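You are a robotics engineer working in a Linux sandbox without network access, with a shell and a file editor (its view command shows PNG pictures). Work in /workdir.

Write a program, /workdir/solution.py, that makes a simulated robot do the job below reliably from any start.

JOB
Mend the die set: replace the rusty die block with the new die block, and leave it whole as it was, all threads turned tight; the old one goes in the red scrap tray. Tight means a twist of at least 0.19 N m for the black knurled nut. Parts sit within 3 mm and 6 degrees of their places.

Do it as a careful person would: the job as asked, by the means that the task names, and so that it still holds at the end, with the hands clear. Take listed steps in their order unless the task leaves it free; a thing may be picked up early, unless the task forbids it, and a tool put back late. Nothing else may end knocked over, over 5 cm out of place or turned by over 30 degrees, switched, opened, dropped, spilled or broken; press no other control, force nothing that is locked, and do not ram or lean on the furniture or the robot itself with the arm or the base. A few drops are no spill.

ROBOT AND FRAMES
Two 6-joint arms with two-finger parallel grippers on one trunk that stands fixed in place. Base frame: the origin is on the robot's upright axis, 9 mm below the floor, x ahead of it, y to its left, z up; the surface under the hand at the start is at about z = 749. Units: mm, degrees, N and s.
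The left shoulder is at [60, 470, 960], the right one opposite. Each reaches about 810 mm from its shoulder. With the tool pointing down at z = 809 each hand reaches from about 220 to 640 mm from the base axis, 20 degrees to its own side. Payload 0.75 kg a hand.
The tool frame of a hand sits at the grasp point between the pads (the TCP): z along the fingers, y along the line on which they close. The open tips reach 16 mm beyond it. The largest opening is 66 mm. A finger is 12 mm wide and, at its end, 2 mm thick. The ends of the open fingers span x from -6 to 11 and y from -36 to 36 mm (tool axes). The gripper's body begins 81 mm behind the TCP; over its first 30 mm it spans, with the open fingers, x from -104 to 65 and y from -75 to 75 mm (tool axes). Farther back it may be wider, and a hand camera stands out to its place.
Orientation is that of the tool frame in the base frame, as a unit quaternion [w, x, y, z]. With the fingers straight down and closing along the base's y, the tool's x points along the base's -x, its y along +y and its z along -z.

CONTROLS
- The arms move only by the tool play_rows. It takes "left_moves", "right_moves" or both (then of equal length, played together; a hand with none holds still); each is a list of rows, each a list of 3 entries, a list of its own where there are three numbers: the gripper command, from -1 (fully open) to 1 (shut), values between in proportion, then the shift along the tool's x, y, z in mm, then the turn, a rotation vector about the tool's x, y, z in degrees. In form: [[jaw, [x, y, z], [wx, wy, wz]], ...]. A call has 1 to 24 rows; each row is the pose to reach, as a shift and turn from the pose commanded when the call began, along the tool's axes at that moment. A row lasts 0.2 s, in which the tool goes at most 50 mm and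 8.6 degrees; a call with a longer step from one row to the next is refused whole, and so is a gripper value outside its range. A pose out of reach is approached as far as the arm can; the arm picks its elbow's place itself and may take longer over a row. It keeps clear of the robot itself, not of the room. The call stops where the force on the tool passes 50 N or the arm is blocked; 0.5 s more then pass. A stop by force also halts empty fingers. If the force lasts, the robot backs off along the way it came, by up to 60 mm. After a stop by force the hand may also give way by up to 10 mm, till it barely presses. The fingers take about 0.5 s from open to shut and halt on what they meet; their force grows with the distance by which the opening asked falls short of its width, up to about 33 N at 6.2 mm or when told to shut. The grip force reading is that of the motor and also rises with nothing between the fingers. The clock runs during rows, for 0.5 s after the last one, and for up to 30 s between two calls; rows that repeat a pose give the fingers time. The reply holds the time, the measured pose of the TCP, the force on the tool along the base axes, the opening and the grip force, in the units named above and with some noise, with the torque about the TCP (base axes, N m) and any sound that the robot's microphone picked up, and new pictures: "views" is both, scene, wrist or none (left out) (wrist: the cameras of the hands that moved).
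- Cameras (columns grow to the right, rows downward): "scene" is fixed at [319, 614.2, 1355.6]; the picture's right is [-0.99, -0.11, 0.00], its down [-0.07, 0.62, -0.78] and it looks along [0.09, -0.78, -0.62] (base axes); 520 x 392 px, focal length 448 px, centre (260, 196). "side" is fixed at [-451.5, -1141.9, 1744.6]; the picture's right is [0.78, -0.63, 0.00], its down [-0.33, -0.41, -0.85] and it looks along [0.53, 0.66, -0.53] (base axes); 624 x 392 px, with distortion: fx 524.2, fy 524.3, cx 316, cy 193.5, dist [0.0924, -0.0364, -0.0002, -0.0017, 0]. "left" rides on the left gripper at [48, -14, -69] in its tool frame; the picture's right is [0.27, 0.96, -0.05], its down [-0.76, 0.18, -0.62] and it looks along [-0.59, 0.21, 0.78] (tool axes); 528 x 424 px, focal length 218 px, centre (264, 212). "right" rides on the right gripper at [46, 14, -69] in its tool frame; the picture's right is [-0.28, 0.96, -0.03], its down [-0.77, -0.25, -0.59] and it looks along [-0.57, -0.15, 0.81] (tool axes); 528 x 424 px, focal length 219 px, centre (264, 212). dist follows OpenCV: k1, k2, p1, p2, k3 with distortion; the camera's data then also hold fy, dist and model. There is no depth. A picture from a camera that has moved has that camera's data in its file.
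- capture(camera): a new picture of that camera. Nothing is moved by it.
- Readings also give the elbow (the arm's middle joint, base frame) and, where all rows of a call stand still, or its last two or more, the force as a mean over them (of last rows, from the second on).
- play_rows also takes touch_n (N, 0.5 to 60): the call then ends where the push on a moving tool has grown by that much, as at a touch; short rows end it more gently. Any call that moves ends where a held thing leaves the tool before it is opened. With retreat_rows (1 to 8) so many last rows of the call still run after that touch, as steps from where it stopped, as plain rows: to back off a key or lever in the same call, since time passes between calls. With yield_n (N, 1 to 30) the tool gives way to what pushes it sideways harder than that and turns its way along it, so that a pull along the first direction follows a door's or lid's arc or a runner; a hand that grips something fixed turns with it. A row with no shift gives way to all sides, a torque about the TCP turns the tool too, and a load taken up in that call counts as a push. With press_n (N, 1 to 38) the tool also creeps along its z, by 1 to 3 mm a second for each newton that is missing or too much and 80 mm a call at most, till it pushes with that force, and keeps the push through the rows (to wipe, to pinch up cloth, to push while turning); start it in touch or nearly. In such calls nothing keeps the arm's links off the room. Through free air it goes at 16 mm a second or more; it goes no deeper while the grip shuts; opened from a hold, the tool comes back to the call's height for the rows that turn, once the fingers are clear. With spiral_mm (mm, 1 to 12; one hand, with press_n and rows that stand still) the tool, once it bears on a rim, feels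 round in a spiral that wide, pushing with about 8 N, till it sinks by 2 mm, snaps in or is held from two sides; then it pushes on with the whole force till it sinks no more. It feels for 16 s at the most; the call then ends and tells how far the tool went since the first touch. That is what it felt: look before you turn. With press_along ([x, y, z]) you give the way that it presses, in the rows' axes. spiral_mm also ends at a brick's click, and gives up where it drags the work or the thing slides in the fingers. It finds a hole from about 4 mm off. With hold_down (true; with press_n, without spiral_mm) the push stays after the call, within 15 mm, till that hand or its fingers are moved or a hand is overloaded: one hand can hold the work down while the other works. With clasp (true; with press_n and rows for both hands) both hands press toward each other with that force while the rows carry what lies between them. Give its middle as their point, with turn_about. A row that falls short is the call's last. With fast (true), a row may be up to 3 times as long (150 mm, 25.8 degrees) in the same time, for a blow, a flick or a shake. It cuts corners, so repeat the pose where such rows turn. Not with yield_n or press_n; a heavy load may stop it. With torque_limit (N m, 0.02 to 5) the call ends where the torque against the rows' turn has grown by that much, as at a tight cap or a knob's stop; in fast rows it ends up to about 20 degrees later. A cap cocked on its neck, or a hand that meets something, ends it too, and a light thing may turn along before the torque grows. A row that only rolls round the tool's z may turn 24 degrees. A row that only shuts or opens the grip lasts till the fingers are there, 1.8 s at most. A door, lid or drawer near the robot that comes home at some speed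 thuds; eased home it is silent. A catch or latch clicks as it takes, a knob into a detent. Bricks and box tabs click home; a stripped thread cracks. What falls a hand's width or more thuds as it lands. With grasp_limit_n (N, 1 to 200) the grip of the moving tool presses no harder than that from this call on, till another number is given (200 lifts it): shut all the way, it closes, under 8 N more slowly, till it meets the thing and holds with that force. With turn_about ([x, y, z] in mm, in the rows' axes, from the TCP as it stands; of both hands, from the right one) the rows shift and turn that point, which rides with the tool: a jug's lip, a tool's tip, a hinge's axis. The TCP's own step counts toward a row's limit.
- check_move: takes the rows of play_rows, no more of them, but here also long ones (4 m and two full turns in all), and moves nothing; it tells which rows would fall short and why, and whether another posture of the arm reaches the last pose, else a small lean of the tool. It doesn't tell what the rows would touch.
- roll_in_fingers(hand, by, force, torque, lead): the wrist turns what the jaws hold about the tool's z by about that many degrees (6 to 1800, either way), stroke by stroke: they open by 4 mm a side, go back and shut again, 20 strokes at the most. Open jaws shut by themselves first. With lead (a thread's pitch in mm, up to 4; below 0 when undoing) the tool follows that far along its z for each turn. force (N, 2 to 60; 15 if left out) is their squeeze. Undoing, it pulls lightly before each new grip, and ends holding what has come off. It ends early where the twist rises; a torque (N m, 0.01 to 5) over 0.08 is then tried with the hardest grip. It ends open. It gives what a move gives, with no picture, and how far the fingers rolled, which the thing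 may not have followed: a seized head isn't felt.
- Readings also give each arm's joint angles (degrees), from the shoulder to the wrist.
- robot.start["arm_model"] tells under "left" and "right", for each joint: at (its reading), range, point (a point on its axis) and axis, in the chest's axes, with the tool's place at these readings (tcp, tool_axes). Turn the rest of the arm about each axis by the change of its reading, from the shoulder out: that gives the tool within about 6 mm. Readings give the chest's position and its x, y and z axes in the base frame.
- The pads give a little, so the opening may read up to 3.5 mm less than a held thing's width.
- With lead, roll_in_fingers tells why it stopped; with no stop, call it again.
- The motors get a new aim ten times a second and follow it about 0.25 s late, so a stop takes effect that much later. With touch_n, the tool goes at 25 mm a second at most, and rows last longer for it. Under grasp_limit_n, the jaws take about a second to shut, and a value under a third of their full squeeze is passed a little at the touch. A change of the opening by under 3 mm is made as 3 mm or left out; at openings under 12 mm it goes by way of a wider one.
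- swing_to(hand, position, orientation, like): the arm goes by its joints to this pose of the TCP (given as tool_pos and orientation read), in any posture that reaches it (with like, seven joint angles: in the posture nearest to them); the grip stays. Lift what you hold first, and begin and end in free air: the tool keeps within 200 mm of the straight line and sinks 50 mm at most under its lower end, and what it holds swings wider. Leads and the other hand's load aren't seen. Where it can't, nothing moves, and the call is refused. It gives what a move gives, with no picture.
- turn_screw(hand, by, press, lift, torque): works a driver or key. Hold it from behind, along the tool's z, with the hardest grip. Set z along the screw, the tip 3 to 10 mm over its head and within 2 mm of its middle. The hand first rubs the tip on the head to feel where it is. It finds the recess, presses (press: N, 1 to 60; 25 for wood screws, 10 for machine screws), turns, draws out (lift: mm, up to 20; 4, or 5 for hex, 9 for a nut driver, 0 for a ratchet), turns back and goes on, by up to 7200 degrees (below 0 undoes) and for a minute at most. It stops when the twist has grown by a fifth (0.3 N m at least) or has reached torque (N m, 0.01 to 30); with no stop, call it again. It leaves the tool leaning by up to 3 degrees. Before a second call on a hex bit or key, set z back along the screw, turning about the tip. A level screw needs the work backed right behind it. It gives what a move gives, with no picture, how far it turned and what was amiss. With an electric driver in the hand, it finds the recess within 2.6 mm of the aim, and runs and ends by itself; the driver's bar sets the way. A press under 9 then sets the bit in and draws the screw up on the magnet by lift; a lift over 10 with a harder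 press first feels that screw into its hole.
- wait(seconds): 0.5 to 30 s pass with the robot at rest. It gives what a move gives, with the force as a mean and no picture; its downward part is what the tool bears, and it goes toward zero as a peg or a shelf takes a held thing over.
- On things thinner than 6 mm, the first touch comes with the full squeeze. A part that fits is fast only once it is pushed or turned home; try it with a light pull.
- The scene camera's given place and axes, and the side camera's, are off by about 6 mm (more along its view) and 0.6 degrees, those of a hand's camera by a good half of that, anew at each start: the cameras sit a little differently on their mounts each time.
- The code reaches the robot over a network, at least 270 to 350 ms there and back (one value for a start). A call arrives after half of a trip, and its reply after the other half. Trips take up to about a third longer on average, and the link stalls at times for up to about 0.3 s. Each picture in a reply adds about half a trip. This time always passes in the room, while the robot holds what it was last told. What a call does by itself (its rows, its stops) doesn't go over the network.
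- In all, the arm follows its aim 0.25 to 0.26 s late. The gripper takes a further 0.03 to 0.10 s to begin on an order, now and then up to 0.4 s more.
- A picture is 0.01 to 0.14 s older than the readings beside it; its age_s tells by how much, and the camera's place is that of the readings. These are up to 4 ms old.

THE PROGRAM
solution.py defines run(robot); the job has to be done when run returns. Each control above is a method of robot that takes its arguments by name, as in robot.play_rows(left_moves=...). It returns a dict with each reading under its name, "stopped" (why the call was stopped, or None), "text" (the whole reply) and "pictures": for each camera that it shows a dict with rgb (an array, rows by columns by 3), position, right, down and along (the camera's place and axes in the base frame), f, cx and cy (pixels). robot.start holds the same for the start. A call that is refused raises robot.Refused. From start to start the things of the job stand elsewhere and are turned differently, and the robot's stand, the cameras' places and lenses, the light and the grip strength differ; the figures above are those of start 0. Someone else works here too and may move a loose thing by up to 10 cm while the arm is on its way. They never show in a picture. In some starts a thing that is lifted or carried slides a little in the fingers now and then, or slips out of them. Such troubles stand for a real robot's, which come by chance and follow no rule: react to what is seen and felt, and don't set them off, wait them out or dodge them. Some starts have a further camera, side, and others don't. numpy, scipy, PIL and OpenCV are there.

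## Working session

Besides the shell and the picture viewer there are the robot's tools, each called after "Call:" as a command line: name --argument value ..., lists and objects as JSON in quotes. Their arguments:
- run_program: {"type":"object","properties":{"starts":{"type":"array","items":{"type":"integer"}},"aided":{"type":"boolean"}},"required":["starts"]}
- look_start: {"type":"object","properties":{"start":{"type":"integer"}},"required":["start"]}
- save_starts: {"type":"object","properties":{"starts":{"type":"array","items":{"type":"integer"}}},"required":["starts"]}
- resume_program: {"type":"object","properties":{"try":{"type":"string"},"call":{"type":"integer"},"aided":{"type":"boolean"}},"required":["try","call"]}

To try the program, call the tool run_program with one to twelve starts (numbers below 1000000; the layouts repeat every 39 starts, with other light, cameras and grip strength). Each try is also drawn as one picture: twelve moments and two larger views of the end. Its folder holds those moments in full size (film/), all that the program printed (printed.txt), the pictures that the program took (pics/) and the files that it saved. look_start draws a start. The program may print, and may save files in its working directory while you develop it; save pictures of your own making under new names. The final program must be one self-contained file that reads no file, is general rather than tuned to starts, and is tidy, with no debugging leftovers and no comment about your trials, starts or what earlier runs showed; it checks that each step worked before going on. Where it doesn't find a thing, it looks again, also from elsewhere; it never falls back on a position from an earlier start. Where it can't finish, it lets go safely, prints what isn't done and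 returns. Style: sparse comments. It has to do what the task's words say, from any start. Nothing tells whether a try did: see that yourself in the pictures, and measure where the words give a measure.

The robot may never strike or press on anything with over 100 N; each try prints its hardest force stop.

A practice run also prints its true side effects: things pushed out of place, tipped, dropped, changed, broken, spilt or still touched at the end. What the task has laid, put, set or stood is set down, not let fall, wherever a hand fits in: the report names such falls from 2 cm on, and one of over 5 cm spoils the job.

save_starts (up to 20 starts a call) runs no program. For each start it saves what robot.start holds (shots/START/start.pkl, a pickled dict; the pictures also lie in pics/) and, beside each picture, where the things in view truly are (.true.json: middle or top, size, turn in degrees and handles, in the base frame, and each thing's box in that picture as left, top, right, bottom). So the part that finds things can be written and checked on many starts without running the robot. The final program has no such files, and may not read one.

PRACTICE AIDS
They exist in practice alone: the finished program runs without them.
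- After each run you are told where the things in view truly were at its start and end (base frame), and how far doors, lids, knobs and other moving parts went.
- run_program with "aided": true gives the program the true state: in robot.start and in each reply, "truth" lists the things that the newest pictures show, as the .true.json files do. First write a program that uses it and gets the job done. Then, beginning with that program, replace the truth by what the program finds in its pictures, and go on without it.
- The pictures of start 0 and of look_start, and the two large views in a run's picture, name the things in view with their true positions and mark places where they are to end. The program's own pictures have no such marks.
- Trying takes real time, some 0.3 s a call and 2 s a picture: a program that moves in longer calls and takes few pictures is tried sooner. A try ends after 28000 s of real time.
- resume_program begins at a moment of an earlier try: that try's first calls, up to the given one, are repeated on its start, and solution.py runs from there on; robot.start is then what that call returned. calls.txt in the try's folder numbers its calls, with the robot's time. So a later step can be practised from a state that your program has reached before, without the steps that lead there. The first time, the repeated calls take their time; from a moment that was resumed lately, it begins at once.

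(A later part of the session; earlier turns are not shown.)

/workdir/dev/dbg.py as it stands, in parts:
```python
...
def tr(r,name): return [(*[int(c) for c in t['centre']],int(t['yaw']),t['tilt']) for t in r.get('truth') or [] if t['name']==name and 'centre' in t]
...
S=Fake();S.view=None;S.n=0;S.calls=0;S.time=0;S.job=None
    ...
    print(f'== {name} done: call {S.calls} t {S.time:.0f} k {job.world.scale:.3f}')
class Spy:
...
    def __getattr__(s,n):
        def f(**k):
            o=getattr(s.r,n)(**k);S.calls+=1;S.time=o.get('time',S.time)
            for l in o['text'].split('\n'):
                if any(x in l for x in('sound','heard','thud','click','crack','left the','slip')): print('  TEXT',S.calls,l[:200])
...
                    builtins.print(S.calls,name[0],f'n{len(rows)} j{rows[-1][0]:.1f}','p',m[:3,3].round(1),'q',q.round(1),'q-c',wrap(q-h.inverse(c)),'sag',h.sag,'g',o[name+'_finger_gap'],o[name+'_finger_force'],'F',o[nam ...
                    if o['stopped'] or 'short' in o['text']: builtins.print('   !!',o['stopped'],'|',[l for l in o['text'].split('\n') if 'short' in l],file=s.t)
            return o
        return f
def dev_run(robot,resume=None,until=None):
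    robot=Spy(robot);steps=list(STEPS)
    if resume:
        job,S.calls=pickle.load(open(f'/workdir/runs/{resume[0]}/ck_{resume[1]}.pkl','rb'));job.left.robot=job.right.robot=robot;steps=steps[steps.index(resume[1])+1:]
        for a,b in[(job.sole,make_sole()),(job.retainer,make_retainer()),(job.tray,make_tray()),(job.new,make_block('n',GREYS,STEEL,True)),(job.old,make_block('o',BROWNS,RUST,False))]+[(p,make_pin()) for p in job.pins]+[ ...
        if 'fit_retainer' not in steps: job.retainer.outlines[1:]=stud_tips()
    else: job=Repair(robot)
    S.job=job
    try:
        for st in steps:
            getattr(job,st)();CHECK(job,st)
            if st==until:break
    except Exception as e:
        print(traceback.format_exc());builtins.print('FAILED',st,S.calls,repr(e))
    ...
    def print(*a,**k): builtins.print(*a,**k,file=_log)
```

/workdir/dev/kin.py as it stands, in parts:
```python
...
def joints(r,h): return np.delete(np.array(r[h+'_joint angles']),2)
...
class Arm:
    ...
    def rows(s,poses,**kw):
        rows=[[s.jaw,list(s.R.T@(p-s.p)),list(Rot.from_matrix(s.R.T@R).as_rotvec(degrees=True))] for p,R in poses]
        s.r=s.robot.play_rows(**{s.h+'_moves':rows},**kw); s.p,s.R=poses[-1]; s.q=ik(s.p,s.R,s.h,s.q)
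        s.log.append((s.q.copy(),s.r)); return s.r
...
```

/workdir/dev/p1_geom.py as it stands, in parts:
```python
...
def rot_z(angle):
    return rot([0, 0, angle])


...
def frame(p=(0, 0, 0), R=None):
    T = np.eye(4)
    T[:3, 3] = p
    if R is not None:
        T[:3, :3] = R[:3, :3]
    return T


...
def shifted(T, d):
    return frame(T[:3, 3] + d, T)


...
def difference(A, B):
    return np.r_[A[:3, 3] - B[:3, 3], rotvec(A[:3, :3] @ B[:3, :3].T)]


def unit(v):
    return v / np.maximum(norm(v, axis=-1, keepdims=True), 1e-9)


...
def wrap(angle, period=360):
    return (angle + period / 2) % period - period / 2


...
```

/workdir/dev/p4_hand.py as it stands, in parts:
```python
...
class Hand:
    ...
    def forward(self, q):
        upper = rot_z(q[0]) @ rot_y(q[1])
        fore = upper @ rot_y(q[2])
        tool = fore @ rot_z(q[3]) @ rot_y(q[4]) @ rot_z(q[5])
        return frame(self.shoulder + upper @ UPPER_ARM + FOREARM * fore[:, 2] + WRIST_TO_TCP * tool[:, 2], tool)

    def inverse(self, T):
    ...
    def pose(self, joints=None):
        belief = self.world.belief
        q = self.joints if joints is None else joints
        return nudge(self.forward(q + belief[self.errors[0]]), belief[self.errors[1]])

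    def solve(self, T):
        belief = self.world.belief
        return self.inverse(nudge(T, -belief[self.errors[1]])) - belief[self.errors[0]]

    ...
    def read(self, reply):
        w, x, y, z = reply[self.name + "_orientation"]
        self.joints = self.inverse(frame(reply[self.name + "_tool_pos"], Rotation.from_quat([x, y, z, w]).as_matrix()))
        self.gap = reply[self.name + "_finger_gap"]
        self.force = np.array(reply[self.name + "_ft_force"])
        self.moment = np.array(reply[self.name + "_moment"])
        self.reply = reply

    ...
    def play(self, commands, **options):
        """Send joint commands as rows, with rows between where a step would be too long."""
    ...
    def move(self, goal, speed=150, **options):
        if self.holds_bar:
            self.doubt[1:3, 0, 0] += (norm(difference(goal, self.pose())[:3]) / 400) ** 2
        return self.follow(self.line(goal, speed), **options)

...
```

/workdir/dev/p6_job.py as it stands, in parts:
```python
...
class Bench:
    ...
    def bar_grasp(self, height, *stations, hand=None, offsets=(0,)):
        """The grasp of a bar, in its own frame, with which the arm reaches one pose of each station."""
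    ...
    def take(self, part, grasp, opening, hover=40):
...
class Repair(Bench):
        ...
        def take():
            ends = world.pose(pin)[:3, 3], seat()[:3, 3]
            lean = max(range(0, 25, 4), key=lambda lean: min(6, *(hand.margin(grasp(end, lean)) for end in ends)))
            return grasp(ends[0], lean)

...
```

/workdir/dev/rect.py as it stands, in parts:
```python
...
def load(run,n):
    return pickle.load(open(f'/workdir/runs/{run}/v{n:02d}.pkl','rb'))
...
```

View /tmp/m.png

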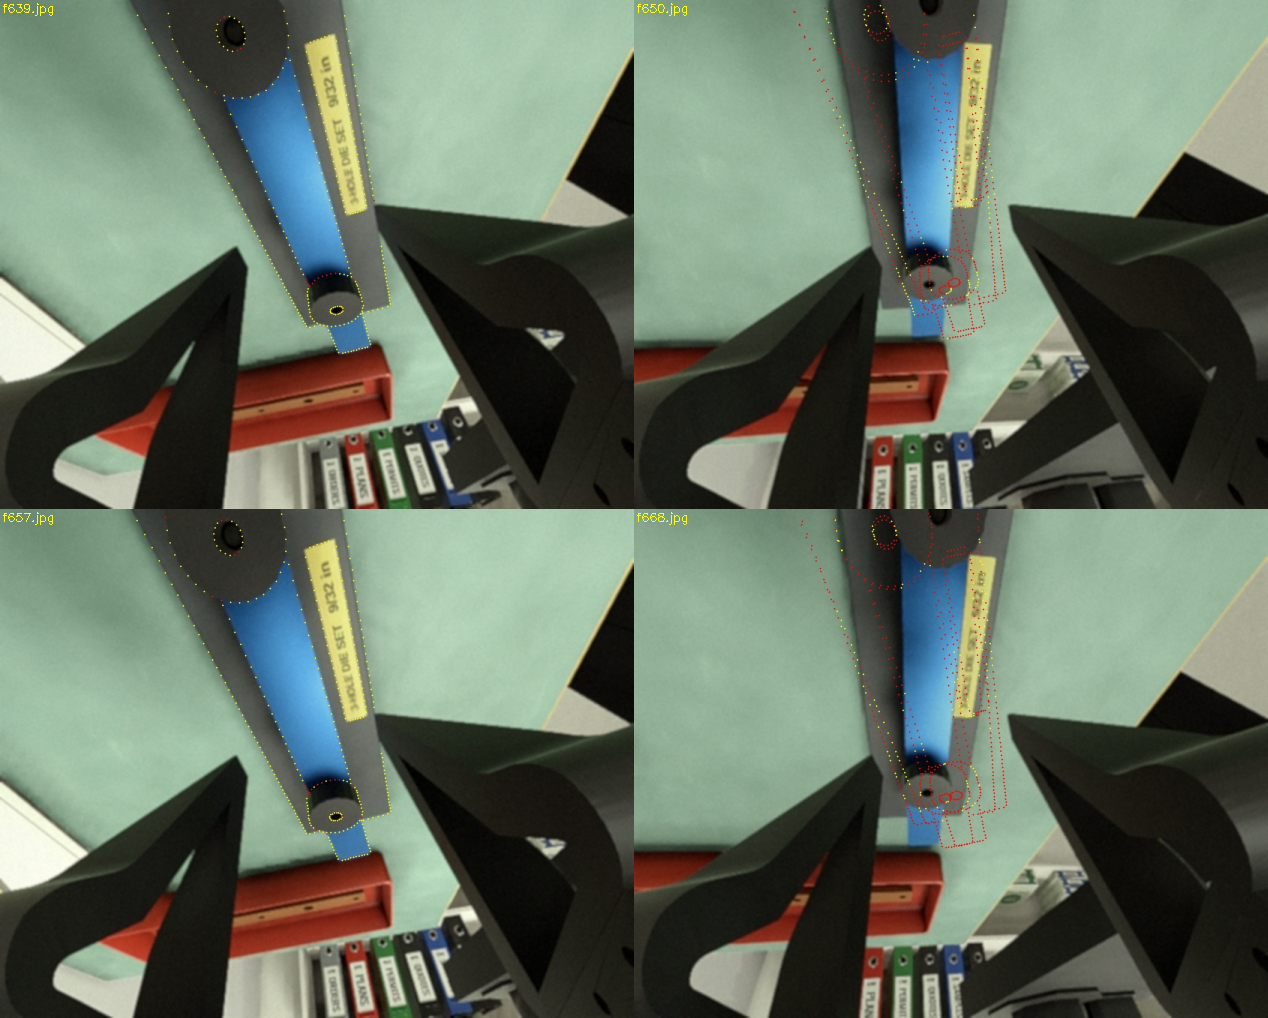

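```bash
cd /workdir/dev && python3 - <<'E'
s=open('dbg.py').read()
old=s[s.index("class Spy:"):s.index("def dev_run")]
new='''class Spy:
    def __init__(s,r): s.r=r;s.start=r.start;s.Refused=r.Refused;s.t=open('trace.txt','w',buffering=1)
    def __getattr__(s,n):
        def f(**k):
            o=getattr(s.r,n)(**k);S.calls+=1;S.time=o.get('time',S.time)
            for l in o['text'].split('\\n'):
                if any(x in l for x in('sound','heard','thud','click','crack','left the','slip')): print('  TEXT',S.calls,l[:200])
            for name in('left','right'):
                if name+'_moves' in k and S.job:
                    h=getattr(S.job,name);rows=k[name+'_moves'];c=h.command@frame(rows[-1][1],rot(rows[-1][2]))
                    w,x,y,z=o[name+'_orientation'];m=frame(o[name+'_tool_pos'],Rotation.from_quat([x,y,z,w]).as_matrix());q=h.inverse(m)
                    who='<'.join(fr.name for fr in traceback.extract_stack()[::-1][2:6])
                    builtins.print(S.calls,name[0],f'n{len(rows)} j{rows[-1][0]:.1f}','p',m[:3,3].round(1),'q',q.round(1),'q-c',wrap(q-h.inverse(c)),'sag',h.sag,'g',o[name+'_finger_gap'],o[name+'_finger_force'],'F',o[name+'_ft_force'],'M',o[name+'_moment'],who,file=s.t)
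                    if o['stopped'] or 'short' in o['text']: builtins.print('   !!',o['stopped'],'|',[l for l in o['text'].split('\\n') if 'short' in l],file=s.t)
            return o
        return f
'''
open('dbg.py','w').write(s.replace(old,new))
E
cd .. && cat > solution.py <<'E'
import sys; sys.path.insert(0,'/workdir/dev')
def run(robot):
    import dbg; dbg.dev_run(robot,('017_start1','screw_nuts_on'),'scrap_old_block')
E
cat runs/017_start1/solution.py
```

```text
import sys;sys.path.insert(0,'/workdir/dev')
import dbg
def run(robot): dbg.dev_run(robot)
```

Call:
resume_program --try "017_start1" --call 564 --aided true

```text
start 1: the program ran to its end; ended at 1150 s after 40 calls; force stops 0; side effects: none; picture: runs/018_start1/film.png
truly, at the start (base frame, mm): die set sole middle [444.0, -53.0, 777.0], turned -53.0 degrees; new die block middle [381.0, -412.0, 768.0], turned 4.0 degrees; blue retainer middle [444.0, -53.0, 797.0], turned -53.0 degrees; black knurled nut middle [409.0, -7.0, 810.0], turned 53.0 degrees; black knurled nut middle [480.0, -100.0, 811.0], turned 63.0 degrees; rusty die block middle [444.0, -53.0, 766.0], turned -53.0 degrees; red scrap tray top [490.0, 208.0, 751.0], turned -78.0 degrees; red scrap tray middle [490.0, 208.0, 766.0], turned -78.0 degrees
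truly, at the end (base frame, mm): die set sole middle [491.0, -93.0, 777.0], turned -104.0 degrees; new die block middle [491.0, -93.0, 766.0], turned -104.0 degrees; blue retainer middle [491.0, -93.0, 797.0], turned -104.0 degrees; black knurled nut middle [505.0, -36.0, 810.0], turned 60.0 degrees; black knurled nut middle [477.0, -149.0, 810.0], turned -88.0 degrees; rusty die block middle [513.0, 241.0, 760.0], turned 6.0 degrees; red scrap tray top [513.0, 241.0, 751.0], turned -84.0 degrees; red scrap tray middle [513.0, 241.0, 766.0], turned -84.0 degrees; spares board middle [490.0, -468.0, 758.0], turned -81.0 degrees; die set leaflet middle [755.0, -85.0, 880.0], turned -85.0 degrees; blue memo tray middle [680.0, 205.0, 428.0], turned -80.0 degrees
```

```bash
cd /workdir/runs/018_start1; grep -n "" trace.txt | sed -n '9,30p' | cut -c1-420
```

```text
9:579 l n3 j-0.5 p [ 328.7 -122.5  820.2] q [-63.3  53.5  54.5 -10.6  46.   16.1] q-c [ 0.24  0.51 -1.59 -0.59  1.16  0.05] sag [ 0.54  1.28 -0.65 -0.66  0.33  0.2 ] g 49.9 0.1 F [3.1, -3.7, 4.6] M [0.26, 0.08, -0.05] follow<move<travel<approach
10:581 l n6 j-0.5 p [ 327.7 -117.9  779.9] q [-63.3  56.4  56.9 -11.   41.1  16.9] q-c [ 0.35  0.69 -1.98 -0.56  1.29  0.27] sag [ 0.49  1.26 -0.94 -0.67  0.43  0.2 ] g 49.9 0.0 F [2.1, -4.9, 3.6] M [0.28, 0.15, -0.05] follow<move<take<scrap_old_block
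11:582 l n2 j-0.5 p [ 327.4 -115.7  776.8] q [-63.3  56.4  57.5 -10.6  40.9  16.2] q-c [ 0.29  2.06 -1.76 -0.23  1.19 -0.13] sag [ 0.49  1.28 -1.13 -0.67  0.52  0.25] g 49.9 0.0 F [6.3, -12.9, -2.7] M [0.24, 0.05, -0.02] follow<move<take<scrap_old_block
12:583 l n4 j1.0 p [ 326.8 -114.8  776. ] q [-63.3  56.3  57.6 -10.5  41.1  16. ] q-c [ 0.46  1.28 -1.07 -0.6   0.74 -0.  ] sag [ 0.48  1.29 -1.19 -0.67  0.58  0.13] g 23.7 33.2 F [-3.8, 8.8, 0.4] M [-0.45, -0.08, 0.06] follow<grip<take<scrap_old_block
13:584 l n5 j1.0 p [ 321.9 -105.7  776.3] q [-63.3  55.6  58.3 -10.   43.9  15.9] q-c [ 0.48  4.9   0.26 -0.71 -0.05  0.66] sag [ 0.48  1.97 -0.89 -0.67  0.58  0.13] g 23.7 33.2 F [5.4, -9.5, -15.9] M [-0.26, -0.08, 0.0] follow<move<lift<scrap_old_block
14:585 l n5 j1.0 p [315.6 -94.9 776.7] q [-63.4  55.7  56.7  -9.3  50.1  15.2] q-c [ 0.45 13.27  2.82 -0.99 -6.43  1.23] sag [ 0.48  3.96 -0.27 -0.63  0.47  0.23] g 23.7 33.1 F [3.1, -6.0, -3.3] M [0.15, 0.18, -0.02] follow<move<travel<scrap_old_block
15:   !! stopped in row 4 (left hand): the arm was blocked; the commanded pose is now the measured one | []
16:586 l n15 j1.0 p [341.5  45.1 772.6] q [-57.7  37.5  93.4   5.5  33.7 -21.1] q-c [-16.42  19.89 -11.72 -19.32 -10.01  50.91] sag [0.   0.67 0.3  0.   0.   0.  ] g 27.8 33.1 F [-9.3, 11.3, 2.8] M [0.14, 0.17, -0.3] follow<move<travel<scrap_old_block
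17:   !! stopped in row 8 (left hand): the arm was blocked; the commanded pose is now the measured one | []
18:587 l n11 j1.0 p [476.1 214.9 858.5] q [-37.5  25.3  97.2  21.5  44.5 -67.1] q-c [ 0.13  2.48  1.47 -1.   -0.96 -1.17] sag [0.   0.67 0.3  0.   0.   0.  ] g 23.4 32.8 F [0.5, 0.1, -15.1] M [-0.3, 0.0, -0.06] follow<move<travel<scrap_old_block
19:588 l n2 j1.0 p [486.4 209.  848.6] q [-37.7  26.9  97.4  24.9  40.1 -69.7] q-c [ 0.38  0.14 -0.04 -0.94 -0.22 -1.41] sag [ 0.2   1.74  1.05 -0.81 -0.46 -1.16] g 23.4 32.8 F [2.2, -0.6, -0.4] M [0.14, 0.3, 0.13] follow<move<travel<scrap_old_block
20:590 l n2 j1.0 p [484.7 210.2 866.2] q [-37.6  25.2  96.1  22.8  43.7 -66.7] q-c [ 0.3   2.74  1.06 -0.9  -0.45 -0.9 ] sag [ 0.24  1.28  0.69 -0.82 -0.57 -1.34] g 23.4 32.7 F [0.2, -0.5, -15.6] M [-0.18, -0.11, -0.12] follow<move<travel<face
21:591 l n3 j1.0 p [439.5 210.  869. ] q [-41.7  19.  106.2  26.6  40.5 -75. ] q-c [ 0.42  2.56  0.47 -0.4  -0.82 -1.77] sag [ 0.24  1.53  0.65 -0.89 -0.38 -1.12] g 23.4 32.5 F [12.0, -10.7, -10.4] M [0.1, 0.26, 0.13] follow<move<travel<face
22:592 l n9 j1.0 p [ 437.8  235.4 1124.6] q [-30.2  13.5  60.2  -3.8  98.  -30.2] q-c [ 0.84 -2.    4.64 -0.82 -2.84 -0.72] sag [ 0.27  1.61  0.79 -0.73 -0.63 -1.32] g 23.4 33.1 F [-16.2, 8.7, -17.0] M [-0.07, -0.17, 0.05] follow<move<travel<face
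23:594 l n12 j1.0 p [449.2 214.8 970.3] q [-31.6  20.5  79.3  -4.   77.7  52.6] q-c [ 0.71 -0.83  1.69 -1.14 -1.38 -0.74] sag [ 0.47 -0.95  3.99 -0.77 -1.11 -1.15] g 23.4 33.1 F [-4.4, 2.5, -5.3] M [-0.18, -0.11, 0.04] follow<move<travel<face
24:595 l n3 j1.0 p [500.4 217.8 969.6] q [-28.2  30.5  63.2  -4.   85.   55.8] q-c [ 0.47 -1.11  3.3  -1.19 -2.17 -0.96] sag [ 0.52 -0.04  2.4  -0.85 -1.29 -1.06] g 23.4 32.7 F [-18.8, 9.6, -9.8] M [-0.14, -0.16, 0.03] follow<move<travel<face
25:597 l n4 j1.0 p [442.9 218.5 962.5] q [-31.6  20.2  81.2  -3.9  77.4  53.1] q-c [ 0.69  1.7   1.83 -0.8  -1.56 -0.4 ] sag [ 0.52 -0.14  2.63 -0.87 -1.4  -1.05] g 23.4 33.1 F [17.0, -9.8, -4.7] M [0.09, 0.25, 0.0] follow<move<travel<scrap_old_block
26:598 l n14 j1.0 p [500.3 239.9 875.5] q [-30.9  23.9  95.2  11.9  44.6 -46.3] q-c [ 0.55 -0.49  2.24 -1.32 -1.18 -0.87] sag [ 0.55  0.42  2.47 -0.87 -1.54 -0.88] g 23.4 32.6 F [-12.7, 7.4, -4.3] M [0.06, 0.32, 0.05] follow<move<travel<scrap_old_block
27:599 l n3 j1.0 p [498.1 242.  838.9] q [-31.   27.4  97.2  13.8  40.  -48.4] q-c [ 0.29 -0.25  0.93 -1.08 -1.01 -0.85] sag [ 0.53  0.48  1.86 -0.97 -1.55 -0.87] g 23.4 33.3 F [-1.3, 1.4, -1.8] M [-0.25, -0.04, 0.0] follow<move<travel<scrap_old_block
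28:601 l n3 j1.0 p [498.7 240.3 799.1] q [-31.3  32.2  97.8  16.2  35.  -51.8] q-c [ 0.44 -0.1   0.46 -1.57 -0.48 -0.34] sag [ 0.49  0.61  1.65 -0.97 -1.51 -0.87] g 23.4 33.0 F [1.5, -1.3, 0.1] M [0.06, 0.29, 0.07] follow<move<travel<set_down
29:602 l n5 j1.0 p [499.3 241.2 774.5] q [-31.4  35.3  98.3  18.7  31.6 -54.6] q-c [ 0.19 -0.06  0.42 -0.89 -0.68 -0.95] sag [ 0.46  0.75  1.33 -1.09 -1.37 -0.75] g 23.4 32.2 F [3.1, -1.1, 1.4] M [0.15, 0.54, 0.06] follow<move<set_down<scrap_old_block
30:603 l n4 j-0.2 p [498.9 238.5 774.2] q [-31.5  35.3  98.3  17.8  31.1 -55.4] q-c [-0.05  0.02  0.02 -0.92 -0.5  -0.78] sag [0. 0. 0. 0. 0. 0.] g 39.5 0.1 F [1.4, -1.2, 1.1] M [0.09, -0.02, -0.04] follow<grip<let_go<set_down
```

```bash
cd /workdir
grep "== survey" runs/017_start1/log.txt; cat > dev/exp.py <<'E'
from dbg import *
import dbg
def tau(h):
    J=np.stack([difference(h.forward(h.joints+0.01*e),h.forward(h.joints))/0.01 for e in np.eye(6)],1)
    return (J[:3].T@h.force)*180/np.pi/1000+J[3:].T@h.moment
def run(robot):
    robot=Spy(robot)
    job,S.calls=pickle.load(open('/workdir/runs/017_start1/ck_survey.pkl','rb'));job.left.robot=job.right.robot=robot;S.job=job
    w,h=job.world,job.hand
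    held=job.bar_grasp(RETAINER_SEAT-4,[w.pose(job.sole)])[1]
    job.take(job.retainer,lambda:w.pose(job.sole)@held,50)
    T0=h.pose();d=T0[:3,3]-h.shoulder;d[2]=0;r0=norm(d);d=unit(d)
    for r in (500,540,580,460,420):
        T=shifted(T0,(r-r0)*d);h.move(T,40,learn=False)
        q=h.joints.copy()
        for off in (0,1,2,3,4,5,6,3,1,0,-1,-2):
            h.play([q-SHOULDER*off]*3)
            dbg.print(r,off,h.joints,'lag %.2f'%(h.joints[1]-q[1]+off),'z %.1f'%h.pose()[2,3],tau(h),h.force)
            if off>0 and h.pose()[2,3]>T0[2,3]+12:
                for o in np.arange(off,-1.1,-1):
                    h.play([q-SHOULDER*o]*3);dbg.print(r,o,h.joints,'lag %.2f'%(h.joints[1]-q[1]+o),'z %.1f'%h.pose()[2,3],tau(h),h.force)
                break
E
cat > solution.py <<'E'
import sys; sys.path.insert(0,'/workdir/dev')
def run(robot):
    import exp; exp.run(robot)
E
```

```text
== survey done: call 34 t 72 k 1.083
```

Call:
resume_program --try "017_start1" --call 34

```text
start 1: the program ran to its end; ended at 185 s after 74 calls; force stops 0; side effects: ds bar is still touched; picture: runs/019_start1/film.png
truly, at the start (base frame, mm): die set sole middle [444.0, -53.0, 777.0], turned -53.0 degrees; new die block middle [381.0, -412.0, 768.0], turned 4.0 degrees; blue retainer middle [444.0, -53.0, 797.0], turned -53.0 degrees; black knurled nut middle [409.0, -7.0, 810.0], turned 53.0 degrees; black knurled nut middle [480.0, -100.0, 811.0], turned 63.0 degrees; rusty die block middle [444.0, -53.0, 766.0], turned -53.0 degrees; red scrap tray top [490.0, 208.0, 751.0], turned -78.0 degrees; red scrap tray middle [490.0, 208.0, 766.0], turned -78.0 degrees
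truly, at the end (base frame, mm): die set sole middle [351.0, -174.0, 777.0], turned -80.0 degrees; new die block middle [381.0, -412.0, 768.0], turned 4.0 degrees; blue retainer middle [351.0, -175.0, 797.0], turned -80.0 degrees; black knurled nut middle [341.0, -117.0, 810.0], turned 26.0 degrees; black knurled nut middle [362.0, -232.0, 811.0], turned 36.0 degrees; rusty die block middle [351.0, -174.0, 766.0], turned -80.0 degrees; red scrap tray top [490.0, 208.0, 751.0], turned -78.0 degrees; spares board middle [490.0, -468.0, 758.0], turned -81.0 degrees; red scrap tray middle [490.0, 208.0, 766.0], turned -78.0 degrees; die set leaflet middle [755.0, -85.0, 880.0], turned -85.0 degrees
```

```bash
cd /workdir/runs/019_start1 && cut -c1-170 log.txt
```

```text
   f037 die:159/159(x22/22) retainer:70/78(x10/10) nut:60/67 nut:27/43 
take retainer [ 0.16  0.83  1.57 -0.15 -0.21  0.15] 23.1
500 0 [ 45.79  40.47  78.74  -2.24  62.84 -53.54] lag 0.03 z 808.2 [ 0.09  2.08  4.72 -0.07  2.59  0.03] [-10.2  -9.9  -0.2]
500 1 [ 45.79  40.53  78.61  -2.25  63.03 -53.54] lag 1.09 z 808.3 [ 0.    1.8   0.33 -0.11 -0.32 -0.  ] [ 1.9  1.9 -4. ]
500 2 [ 45.76  40.56  78.6   -2.12  63.01 -53.63] lag 2.12 z 808.1 [ 0.16  3.02  0.59  0.06 -0.71  0.05] [ 2.4  3.  -7.1]
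500 3 [ 45.8   40.53  78.58  -2.25  63.05 -53.69] lag 3.09 z 808.4 [-0.47  3.03 -2.4  -0.28 -3.04 -0.02] [ 11.3   9.9 -10.8]
500 4 [ 45.81  40.53  78.61  -2.25  63.02 -53.68] lag 4.09 z 808.3 [-0.07  3.72 -4.56 -0.22 -4.79 -0.05] [ 17.8  17.5 -14.8]
500 5 [ 45.77  40.57  78.58  -2.12  63.02 -53.78] lag 5.13 z 808.1 [-0.39  4.71 -4.04 -0.23 -4.89 -0.  ] [ 18.   16.9 -17. ]
500 6 [ 45.79  40.55  78.63  -2.12  62.99 -53.6 ] lag 6.12 z 808.0 [ 0.2   5.53 -5.45  0.09 -6.1   0.05] [ 22.3  23.1 -20.4]
500 3 [ 45.81  40.52  78.6   -2.25  63.04 -53.52] lag 3.08 z 808.4 [-0.13  4.04 -0.84  0.06 -2.23 -0.02] [  8.1   7.7 -11.5]
500 1 [ 45.85  40.54  78.53  -2.37  63.09 -53.43] lag 1.10 z 808.6 [-0.1   2.4   3.19 -0.1   1.37 -0.03] [-5.2 -5.6 -2.7]
500 0 [ 45.82  40.49  78.61  -2.36  62.82 -53.45] lag 0.05 z 808.6 [-0.16  0.53  0.99  0.06  0.5   0.02] [-1.8 -2.2 -0.3]
500 -1 [ 45.82  40.51  78.67  -2.36  62.75 -53.29] lag -0.93 z 808.2 [-0.2  -1.24  1.61 -0.02  1.65  0.02] [-5.9 -6.4  5. ]
500 -2 [ 45.79  40.5   78.67  -2.36  62.77 -53.32] lag -1.94 z 808.3 [-0.45 -5.33  0.92 -0.07  2.58  0.  ] [ -9.7 -11.   14.5]
540 0 [ 45.81  47.44  65.37  -2.26  70.95 -54.02] lag -0.05 z 808.1 [ 0.04 -3.1  -2.25 -0.03 -0.58 -0.04] [1.9 1.9 4.9]
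540 1 [ 45.79  47.54  65.13  -2.15  71.31 -54.09] lag 1.06 z 808.2 [-0.04  4.01  4.92 -0.04  2.2  -0.01] [-9.1 -9.3 -4.4]
540 2 [ 45.8   47.55  65.17  -2.15  71.27 -54.08] lag 2.06 z 808.0 [-0.43  3.1   0.38 -0.17 -1.23 -0.04] [ 3.8  2.5 -7.7]
540 3 [ 45.85  47.52  65.19  -2.28  71.39 -53.99] lag 3.03 z 808.2 [-0.25  4.15 -0.36 -0.15 -2.11 -0.01] [  7.9   7.2 -10.8]
540 4 [ 45.85  47.52  65.15  -2.28  71.43 -53.98] lag 4.03 z 808.4 [-0.03  6.56 -0.02 -0.07 -3.12  0.  ] [  9.7   9.6 -16.9]
540 5 [ 45.81  47.46  65.28  -2.15  71.25 -54.06] lag 4.97 z 808.3 [-0.06  8.46  0.81 -0.05 -3.19 -0.01] [ 10.3  10.1 -20.5]
540 6 [ 45.83  47.55  65.15  -2.16  71.41 -54.05] lag 6.06 z 808.1 [-0.16  7.15 -3.46  0.01 -6.2  -0.01] [ 21.4  21.  -22.4]
540 3 [ 45.81  47.49  65.19  -2.16  71.32 -54.23] lag 3.00 z 808.5 [ 0.1   4.25 -0.31 -0.05 -1.89  0.03] [  7.9   8.3 -10.5]
540 1 [ 45.79  47.48  65.11  -2.15  71.4  -54.09] lag 0.99 z 808.9 [ 0.34  3.28  2.73 -0.12  1.03 -0.03] [-3.2 -2.4 -4.5]
540 0 [ 45.76  47.4   65.24  -2.14  71.24 -53.96] lag -0.08 z 809.1 [-0.37 -0.38  0.17 -0.12  0.61  0.02] [ 0.1 -0.8  1.8]
540 -1 [ 45.81  47.54  65.11  -2.26  71.34 -53.87] lag -0.95 z 808.4 [-0.51 -2.63  0.6  -0.18  1.94  0.05] [-4.6 -5.8  7.9]
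540 -2 [ 45.79  47.55  65.08  -2.27  71.35 -53.89] lag -1.93 z 808.4 [-0.19 -6.64 -0.85 -0.24  2.33  0.01] [-7.1 -7.6 15.8]
580 0 [ 45.77  58.84  42.98  -1.96  82.87 -53.81] lag 0.31 z 808.6 [-0.15  4.05  7.05  0.01  5.33  0.03] [-20.  -20.4   0.1]
580 1 [ 45.74  58.78  43.16  -1.85  82.76 -53.85] lag 1.24 z 808.3 [ 0.18 -3.91 -5.39 -0.11 -3.54 -0.  ] [13.8 14.3  2.1]
580 2 [ 45.74  58.98  42.73  -1.86  83.1  -53.95] lag 2.44 z 808.5 [-0.33  6.93  6.08 -0.14  2.65  0.04] [-10.5 -11.3  -8.5]
580 3 [ 45.73  58.58  43.56  -1.84  82.33 -53.94] lag 3.05 z 808.2 [-0.05  0.07 -5.72 -0.17 -6.12  0.06] [22.8 22.9 -8.3]
580 4 [ 45.74  58.61  43.51  -1.84  82.34 -53.94] lag 4.08 z 808.1 [ 0.09  4.06 -1.66 -0.13 -4.19  0.03] [ 13.6  13.9 -12.8]
580 5 [ 45.75  58.53  43.59  -1.84  82.35 -53.92] lag 5.00 z 808.5 [ 0.35  6.91 -2.43  0.06 -6.43  0.01] [ 22.4  23.4 -20.6]
580 6 [ 45.75  58.55  43.6   -1.84  82.32 -53.92] lag 6.01 z 808.3 [ 0.57  7.38 -3.98  0.18 -8.4   0.01] [ 28.9  30.5 -24.1]
580 3 [ 45.74  58.62  43.39  -1.84  82.46 -53.94] lag 3.08 z 808.7 [-0.58  8.5   4.73 -0.05  0.2   0.03] [ -2.1  -3.5 -14.6]
580 1 [ 45.68  58.62  43.37  -1.73  82.48 -53.93] lag 1.09 z 808.7 [-0.19  0.38 -1.28 -0.22 -1.6   0.03] [ 5.9  5.5 -2.8]
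580 0 [ 45.71  58.54  43.64  -1.83  82.18 -53.87] lag 0.00 z 808.3 [-0.2  -1.03  1.36  0.09  1.83 -0.03] [-7.8 -8.4  4.1]
580 -1 [ 45.7   58.66  43.36  -1.84  82.45 -53.89] lag -0.88 z 808.4 [-0.34 -0.41  3.36 -0.05  3.68  0.01] [-14.3 -15.2   5.5]
580 -2 [ 45.69  58.68  43.31  -1.84  82.48 -53.9 ] lag -1.86 z 808.5 [ 0.31 -4.08  1.83 -0.    4.17  0.04] [-15.8 -15.   12.6]
460 0 [ 45.91  33.53  91.9   -2.41  56.72 -53.86] lag -0.00 z 807.9 [ 0.2   0.87  1.08 -0.08  0.62 -0.01] [-1.5 -0.9 -0.7]
460 1 [ 45.86  33.51  91.99  -2.27  56.55 -53.98] lag 0.97 z 807.7 [-0.09  1.   -0.07 -0.09 -0.17  0.02] [ 2.   1.8 -2.3]
460 2 [ 45.87  33.51  92.01  -2.27  56.53 -53.97] lag 1.97 z 807.6 [-0.13  1.47 -2.76 -0.09 -2.2   0.05] [ 9.1  8.9 -6.8]
460 3 [ 45.87  33.41  92.12  -2.26  56.4  -53.97] lag 2.88 z 808.0 [ 0.27  2.81 -3.84  0.03 -3.34  0.02] [ 13.   14.  -11.6]
460 4 [ 45.89  33.4   92.14  -2.26  56.4  -53.95] lag 3.87 z 808.0 [ 0.22  7.33  0.53  0.11 -2.6  -0.02] [  7.4   8.  -20.6]
460 5 [ 45.85  33.49  92.02  -2.13  56.55 -54.07] lag 4.96 z 807.8 [ 0.19  8.02 -1.23  0.1  -3.91 -0.04] [ 12.9  13.4 -24.2]
460 6 [ 45.85  33.43  92.16  -2.12  56.36 -54.06] lag 5.89 z 807.7 [ 0.41  8.73 -2.38  0.04 -5.   -0.  ] [ 16.1  17.4 -27.7]
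460 3 [ 45.84  33.38  92.15  -2.12  56.41 -54.08] lag 2.85 z 808.1 [ 0.25  4.45 -2.21  0.13 -2.88  0.01] [ 11.1  12.  -14.4]
460 1 [ 45.83  33.39  92.04  -2.12  56.51 -54.1 ] lag 0.86 z 808.5 [ 0.19  3.02  1.54 -0.01  0.1  -0.  ] [ 0.1  0.7 -6.3]
460 0 [ 45.81  33.39  92.04  -2.12  56.51 -54.11] lag -0.14 z 808.5 [-0.23  0.52  0.34  0.03  0.32  0.02] [ 0.6  0.  -0.4]
460 -1 [ 45.79  33.53  91.89  -2.13  56.63 -54.12] lag -1.00 z 808.0 [-0.29 -1.6   2.29 -0.05  2.09  0.  ] [-7.3 -8.2  7. ]
460 -2 [ 45.79  33.73  91.5   -2.15  57.16 -54.13] lag -1.80 z 808.0 [-0.24 -4.67  2.18 -0.    3.01 -0.01] [-11.3 -12.1  15.1]
420 0 [ 45.83  27.68 102.66  -2.25  51.61 -53.46] lag 0.02 z 808.1 [-0.35  0.12 -0.5  -0.16 -0.07 -0.04] [ 2.4  1.1 -0.2]
420 1 [ 45.84  27.7  102.64  -2.25  51.6  -53.45] lag 1.04 z 808.0 [-0.17  1.6  -0.09 -0.14 -0.75 -0.05] [ 2.4  1.6 -5.3]
420 2 [ 45.85  27.72 102.67  -2.25  51.57 -53.43] lag 2.06 z 807.8 [-0.01  1.98 -2.9   0.05 -2.42  0.06] [ 9.2  9.4 -9.1]
420 3 [ 45.82  27.79 102.56  -2.11  51.72 -53.56] lag 3.13 z 807.7 [ 0.1   4.29 -2.21 -0.15 -3.11 -0.03] [ 10.   10.2 -16.1]
420 4 [ 45.77  27.73 102.67  -1.96  51.56 -53.7 ] lag 4.06 z 807.7 [ 0.1   5.78 -3.12 -0.03 -3.98  0.01] [ 14.2  14.6 -21.1]
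420 5 [ 45.78  27.74 102.69  -1.96  51.53 -53.69] lag 5.08 z 807.5 [-0.14  6.65 -4.46 -0.12 -4.94 -0.02] [ 19.1  18.6 -24.8]
420 6 [ 45.77  27.7  102.75  -1.96  51.52 -53.69] lag 6.04 z 807.6 [ 0.07  9.72 -1.43  0.2  -4.73  0.01] [ 14.6  14.9 -32.2]
420 3 [ 45.74  27.66 102.72  -1.96  51.58 -53.73] lag 3.00 z 808.0 [ 0.18  4.94 -2.2   0.15 -2.96  0.01] [ 11.1  11.8 -17.1]
420 1 [ 45.78  27.66 102.7   -2.1   51.49 -53.6 ] lag 0.99 z 808.2 [-0.56  1.68 -0.01 -0.34 -0.48 -0.03] [ 3.3  1.3 -4.8]
420 0 [ 45.77  27.7  102.59  -2.1   51.66 -53.61] lag 0.04 z 808.2 [-0.82  0.37  1.56 -0.16  0.94 -0.01] [-1.6 -4.4  0.9]
420 -1 [ 45.75  27.84 102.47  -2.11  51.76 -53.62] lag -0.82 z 807.7 [-0.3  -0.89  3.08 -0.    2.   -0.05] [-8.  -9.2  5.6]
420 -2 [ 45.73  27.84 102.47  -2.11  51.76 -53.64] lag -1.82 z 807.7 [-0.57 -5.28  0.54 -0.36  2.4  -0.02] [-6.5 -8.5 17.1]
```

```bash
cd /workdir && cat > dev/exp.py <<'E'
from dbg import *
import dbg
def tau(h):
    wr=h.forward(h.joints)@[0,0,-WRIST_TO_TCP,1];r=wr[:3]-h.shoulder
    return np.cross(r,h.force)@rot_z(h.joints[0])[:,1]/1000
def run(robot):
    robot=Spy(robot)
    job,S.calls=pickle.load(open('/workdir/runs/017_start1/ck_screw_nuts_on.pkl','rb'));job.left.robot=job.right.robot=robot;S.job=job
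    w,old=job.world,job.old
    job.use(job.left);h=job.hand
    job.take(old,lambda:w.pose(old)@job.bar_grasp(3,[w.pose(old)])[1],50)
    def show(tag,c): dbg.print(tag,h.joints,'lag',(h.joints-c)[[1,2,4]],'r %.0f z %.1f'%(norm(h.pose()[:2,3]-h.shoulder[:2]),h.pose()[2,3]),'tau %.1f'%tau(h),h.force,h.gap,tr(h.reply,'rusty die block'))
    q=h.joints.copy();E=np.array([0,0,-1,0,1,0])
    for a in (3,6,10,15):
        c=q+a*E-SHOULDER*1.5;h.play([c]*3);show('elbow',c)
    def steps():
        q=h.joints.copy()
        for off in (2,3,4,5,6,7,8):
            c=q-SHOULDER*off-np.eye(6)[2]*1;h.play([c]*3);show('sh',c)
            if q[1]-h.joints[1]>2: return True
    ok=steps()
    # swing round to free table, then work inward
    for a in (5,10): 
        c=h.joints-np.eye(6)[0]*5-SHOULDER*2-np.eye(6)[2]*1;h.play([c]*3);show('swing',c)
    for i in range(7):
        T=h.pose();d=T[:3,3]-h.shoulder;d[2]=0
        T=shifted(T,-25*unit(d));T[2,3]=w.table+30
        c=h.solve(T);h.play([h.joints+(c-h.joints)*t-SHOULDER*3.5-np.eye(6)[2]*1 for t in np.linspace(.2,1,5)]);show('in',c)
        steps()
E
```

```text
(no output)
```

Call:
resume_program --try "017_start1" --call 564 --aided true

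```text
start 1: the program ran to its end; ended at 1202 s after 83 calls; force stops 11, the hardest at 50 N; side effects: ds old is still touched; picture: runs/020_start1/film.png
truly, at the start (base frame, mm): die set sole middle [444.0, -53.0, 777.0], turned -53.0 degrees; new die block middle [381.0, -412.0, 768.0], turned 4.0 degrees; blue retainer middle [444.0, -53.0, 797.0], turned -53.0 degrees; black knurled nut middle [409.0, -7.0, 810.0], turned 53.0 degrees; black knurled nut middle [480.0, -100.0, 811.0], turned 63.0 degrees; rusty die block middle [444.0, -53.0, 766.0], turned -53.0 degrees; red scrap tray top [490.0, 208.0, 751.0], turned -78.0 degrees; red scrap tray middle [490.0, 208.0, 766.0], turned -78.0 degrees
truly, at the end (base frame, mm): die set sole middle [411.0, -112.0, 777.0], turned -79.0 degrees; new die block middle [411.0, -112.0, 766.0], turned -79.0 degrees; punch pin middle [411.0, -112.0, 775.0], turned -63.0 degrees; punch pin middle [432.0, -227.0, 775.0], turned -94.0 degrees; blue retainer middle [411.0, -112.0, 797.0], turned -79.0 degrees; black knurled nut middle [400.0, -55.0, 810.0], turned 85.0 degrees; black knurled nut middle [422.0, -170.0, 810.0], turned -63.0 degrees; rusty die block middle [219.0, -77.0, 800.0], turned -85.0 degrees; red scrap tray top [490.0, 208.0, 751.0], turned -78.0 degrees; spares board middle [490.0, -468.0, 758.0], turned -81.0 degrees; red scrap tray middle [490.0, 208.0, 766.0], turned -78.0 degrees
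```

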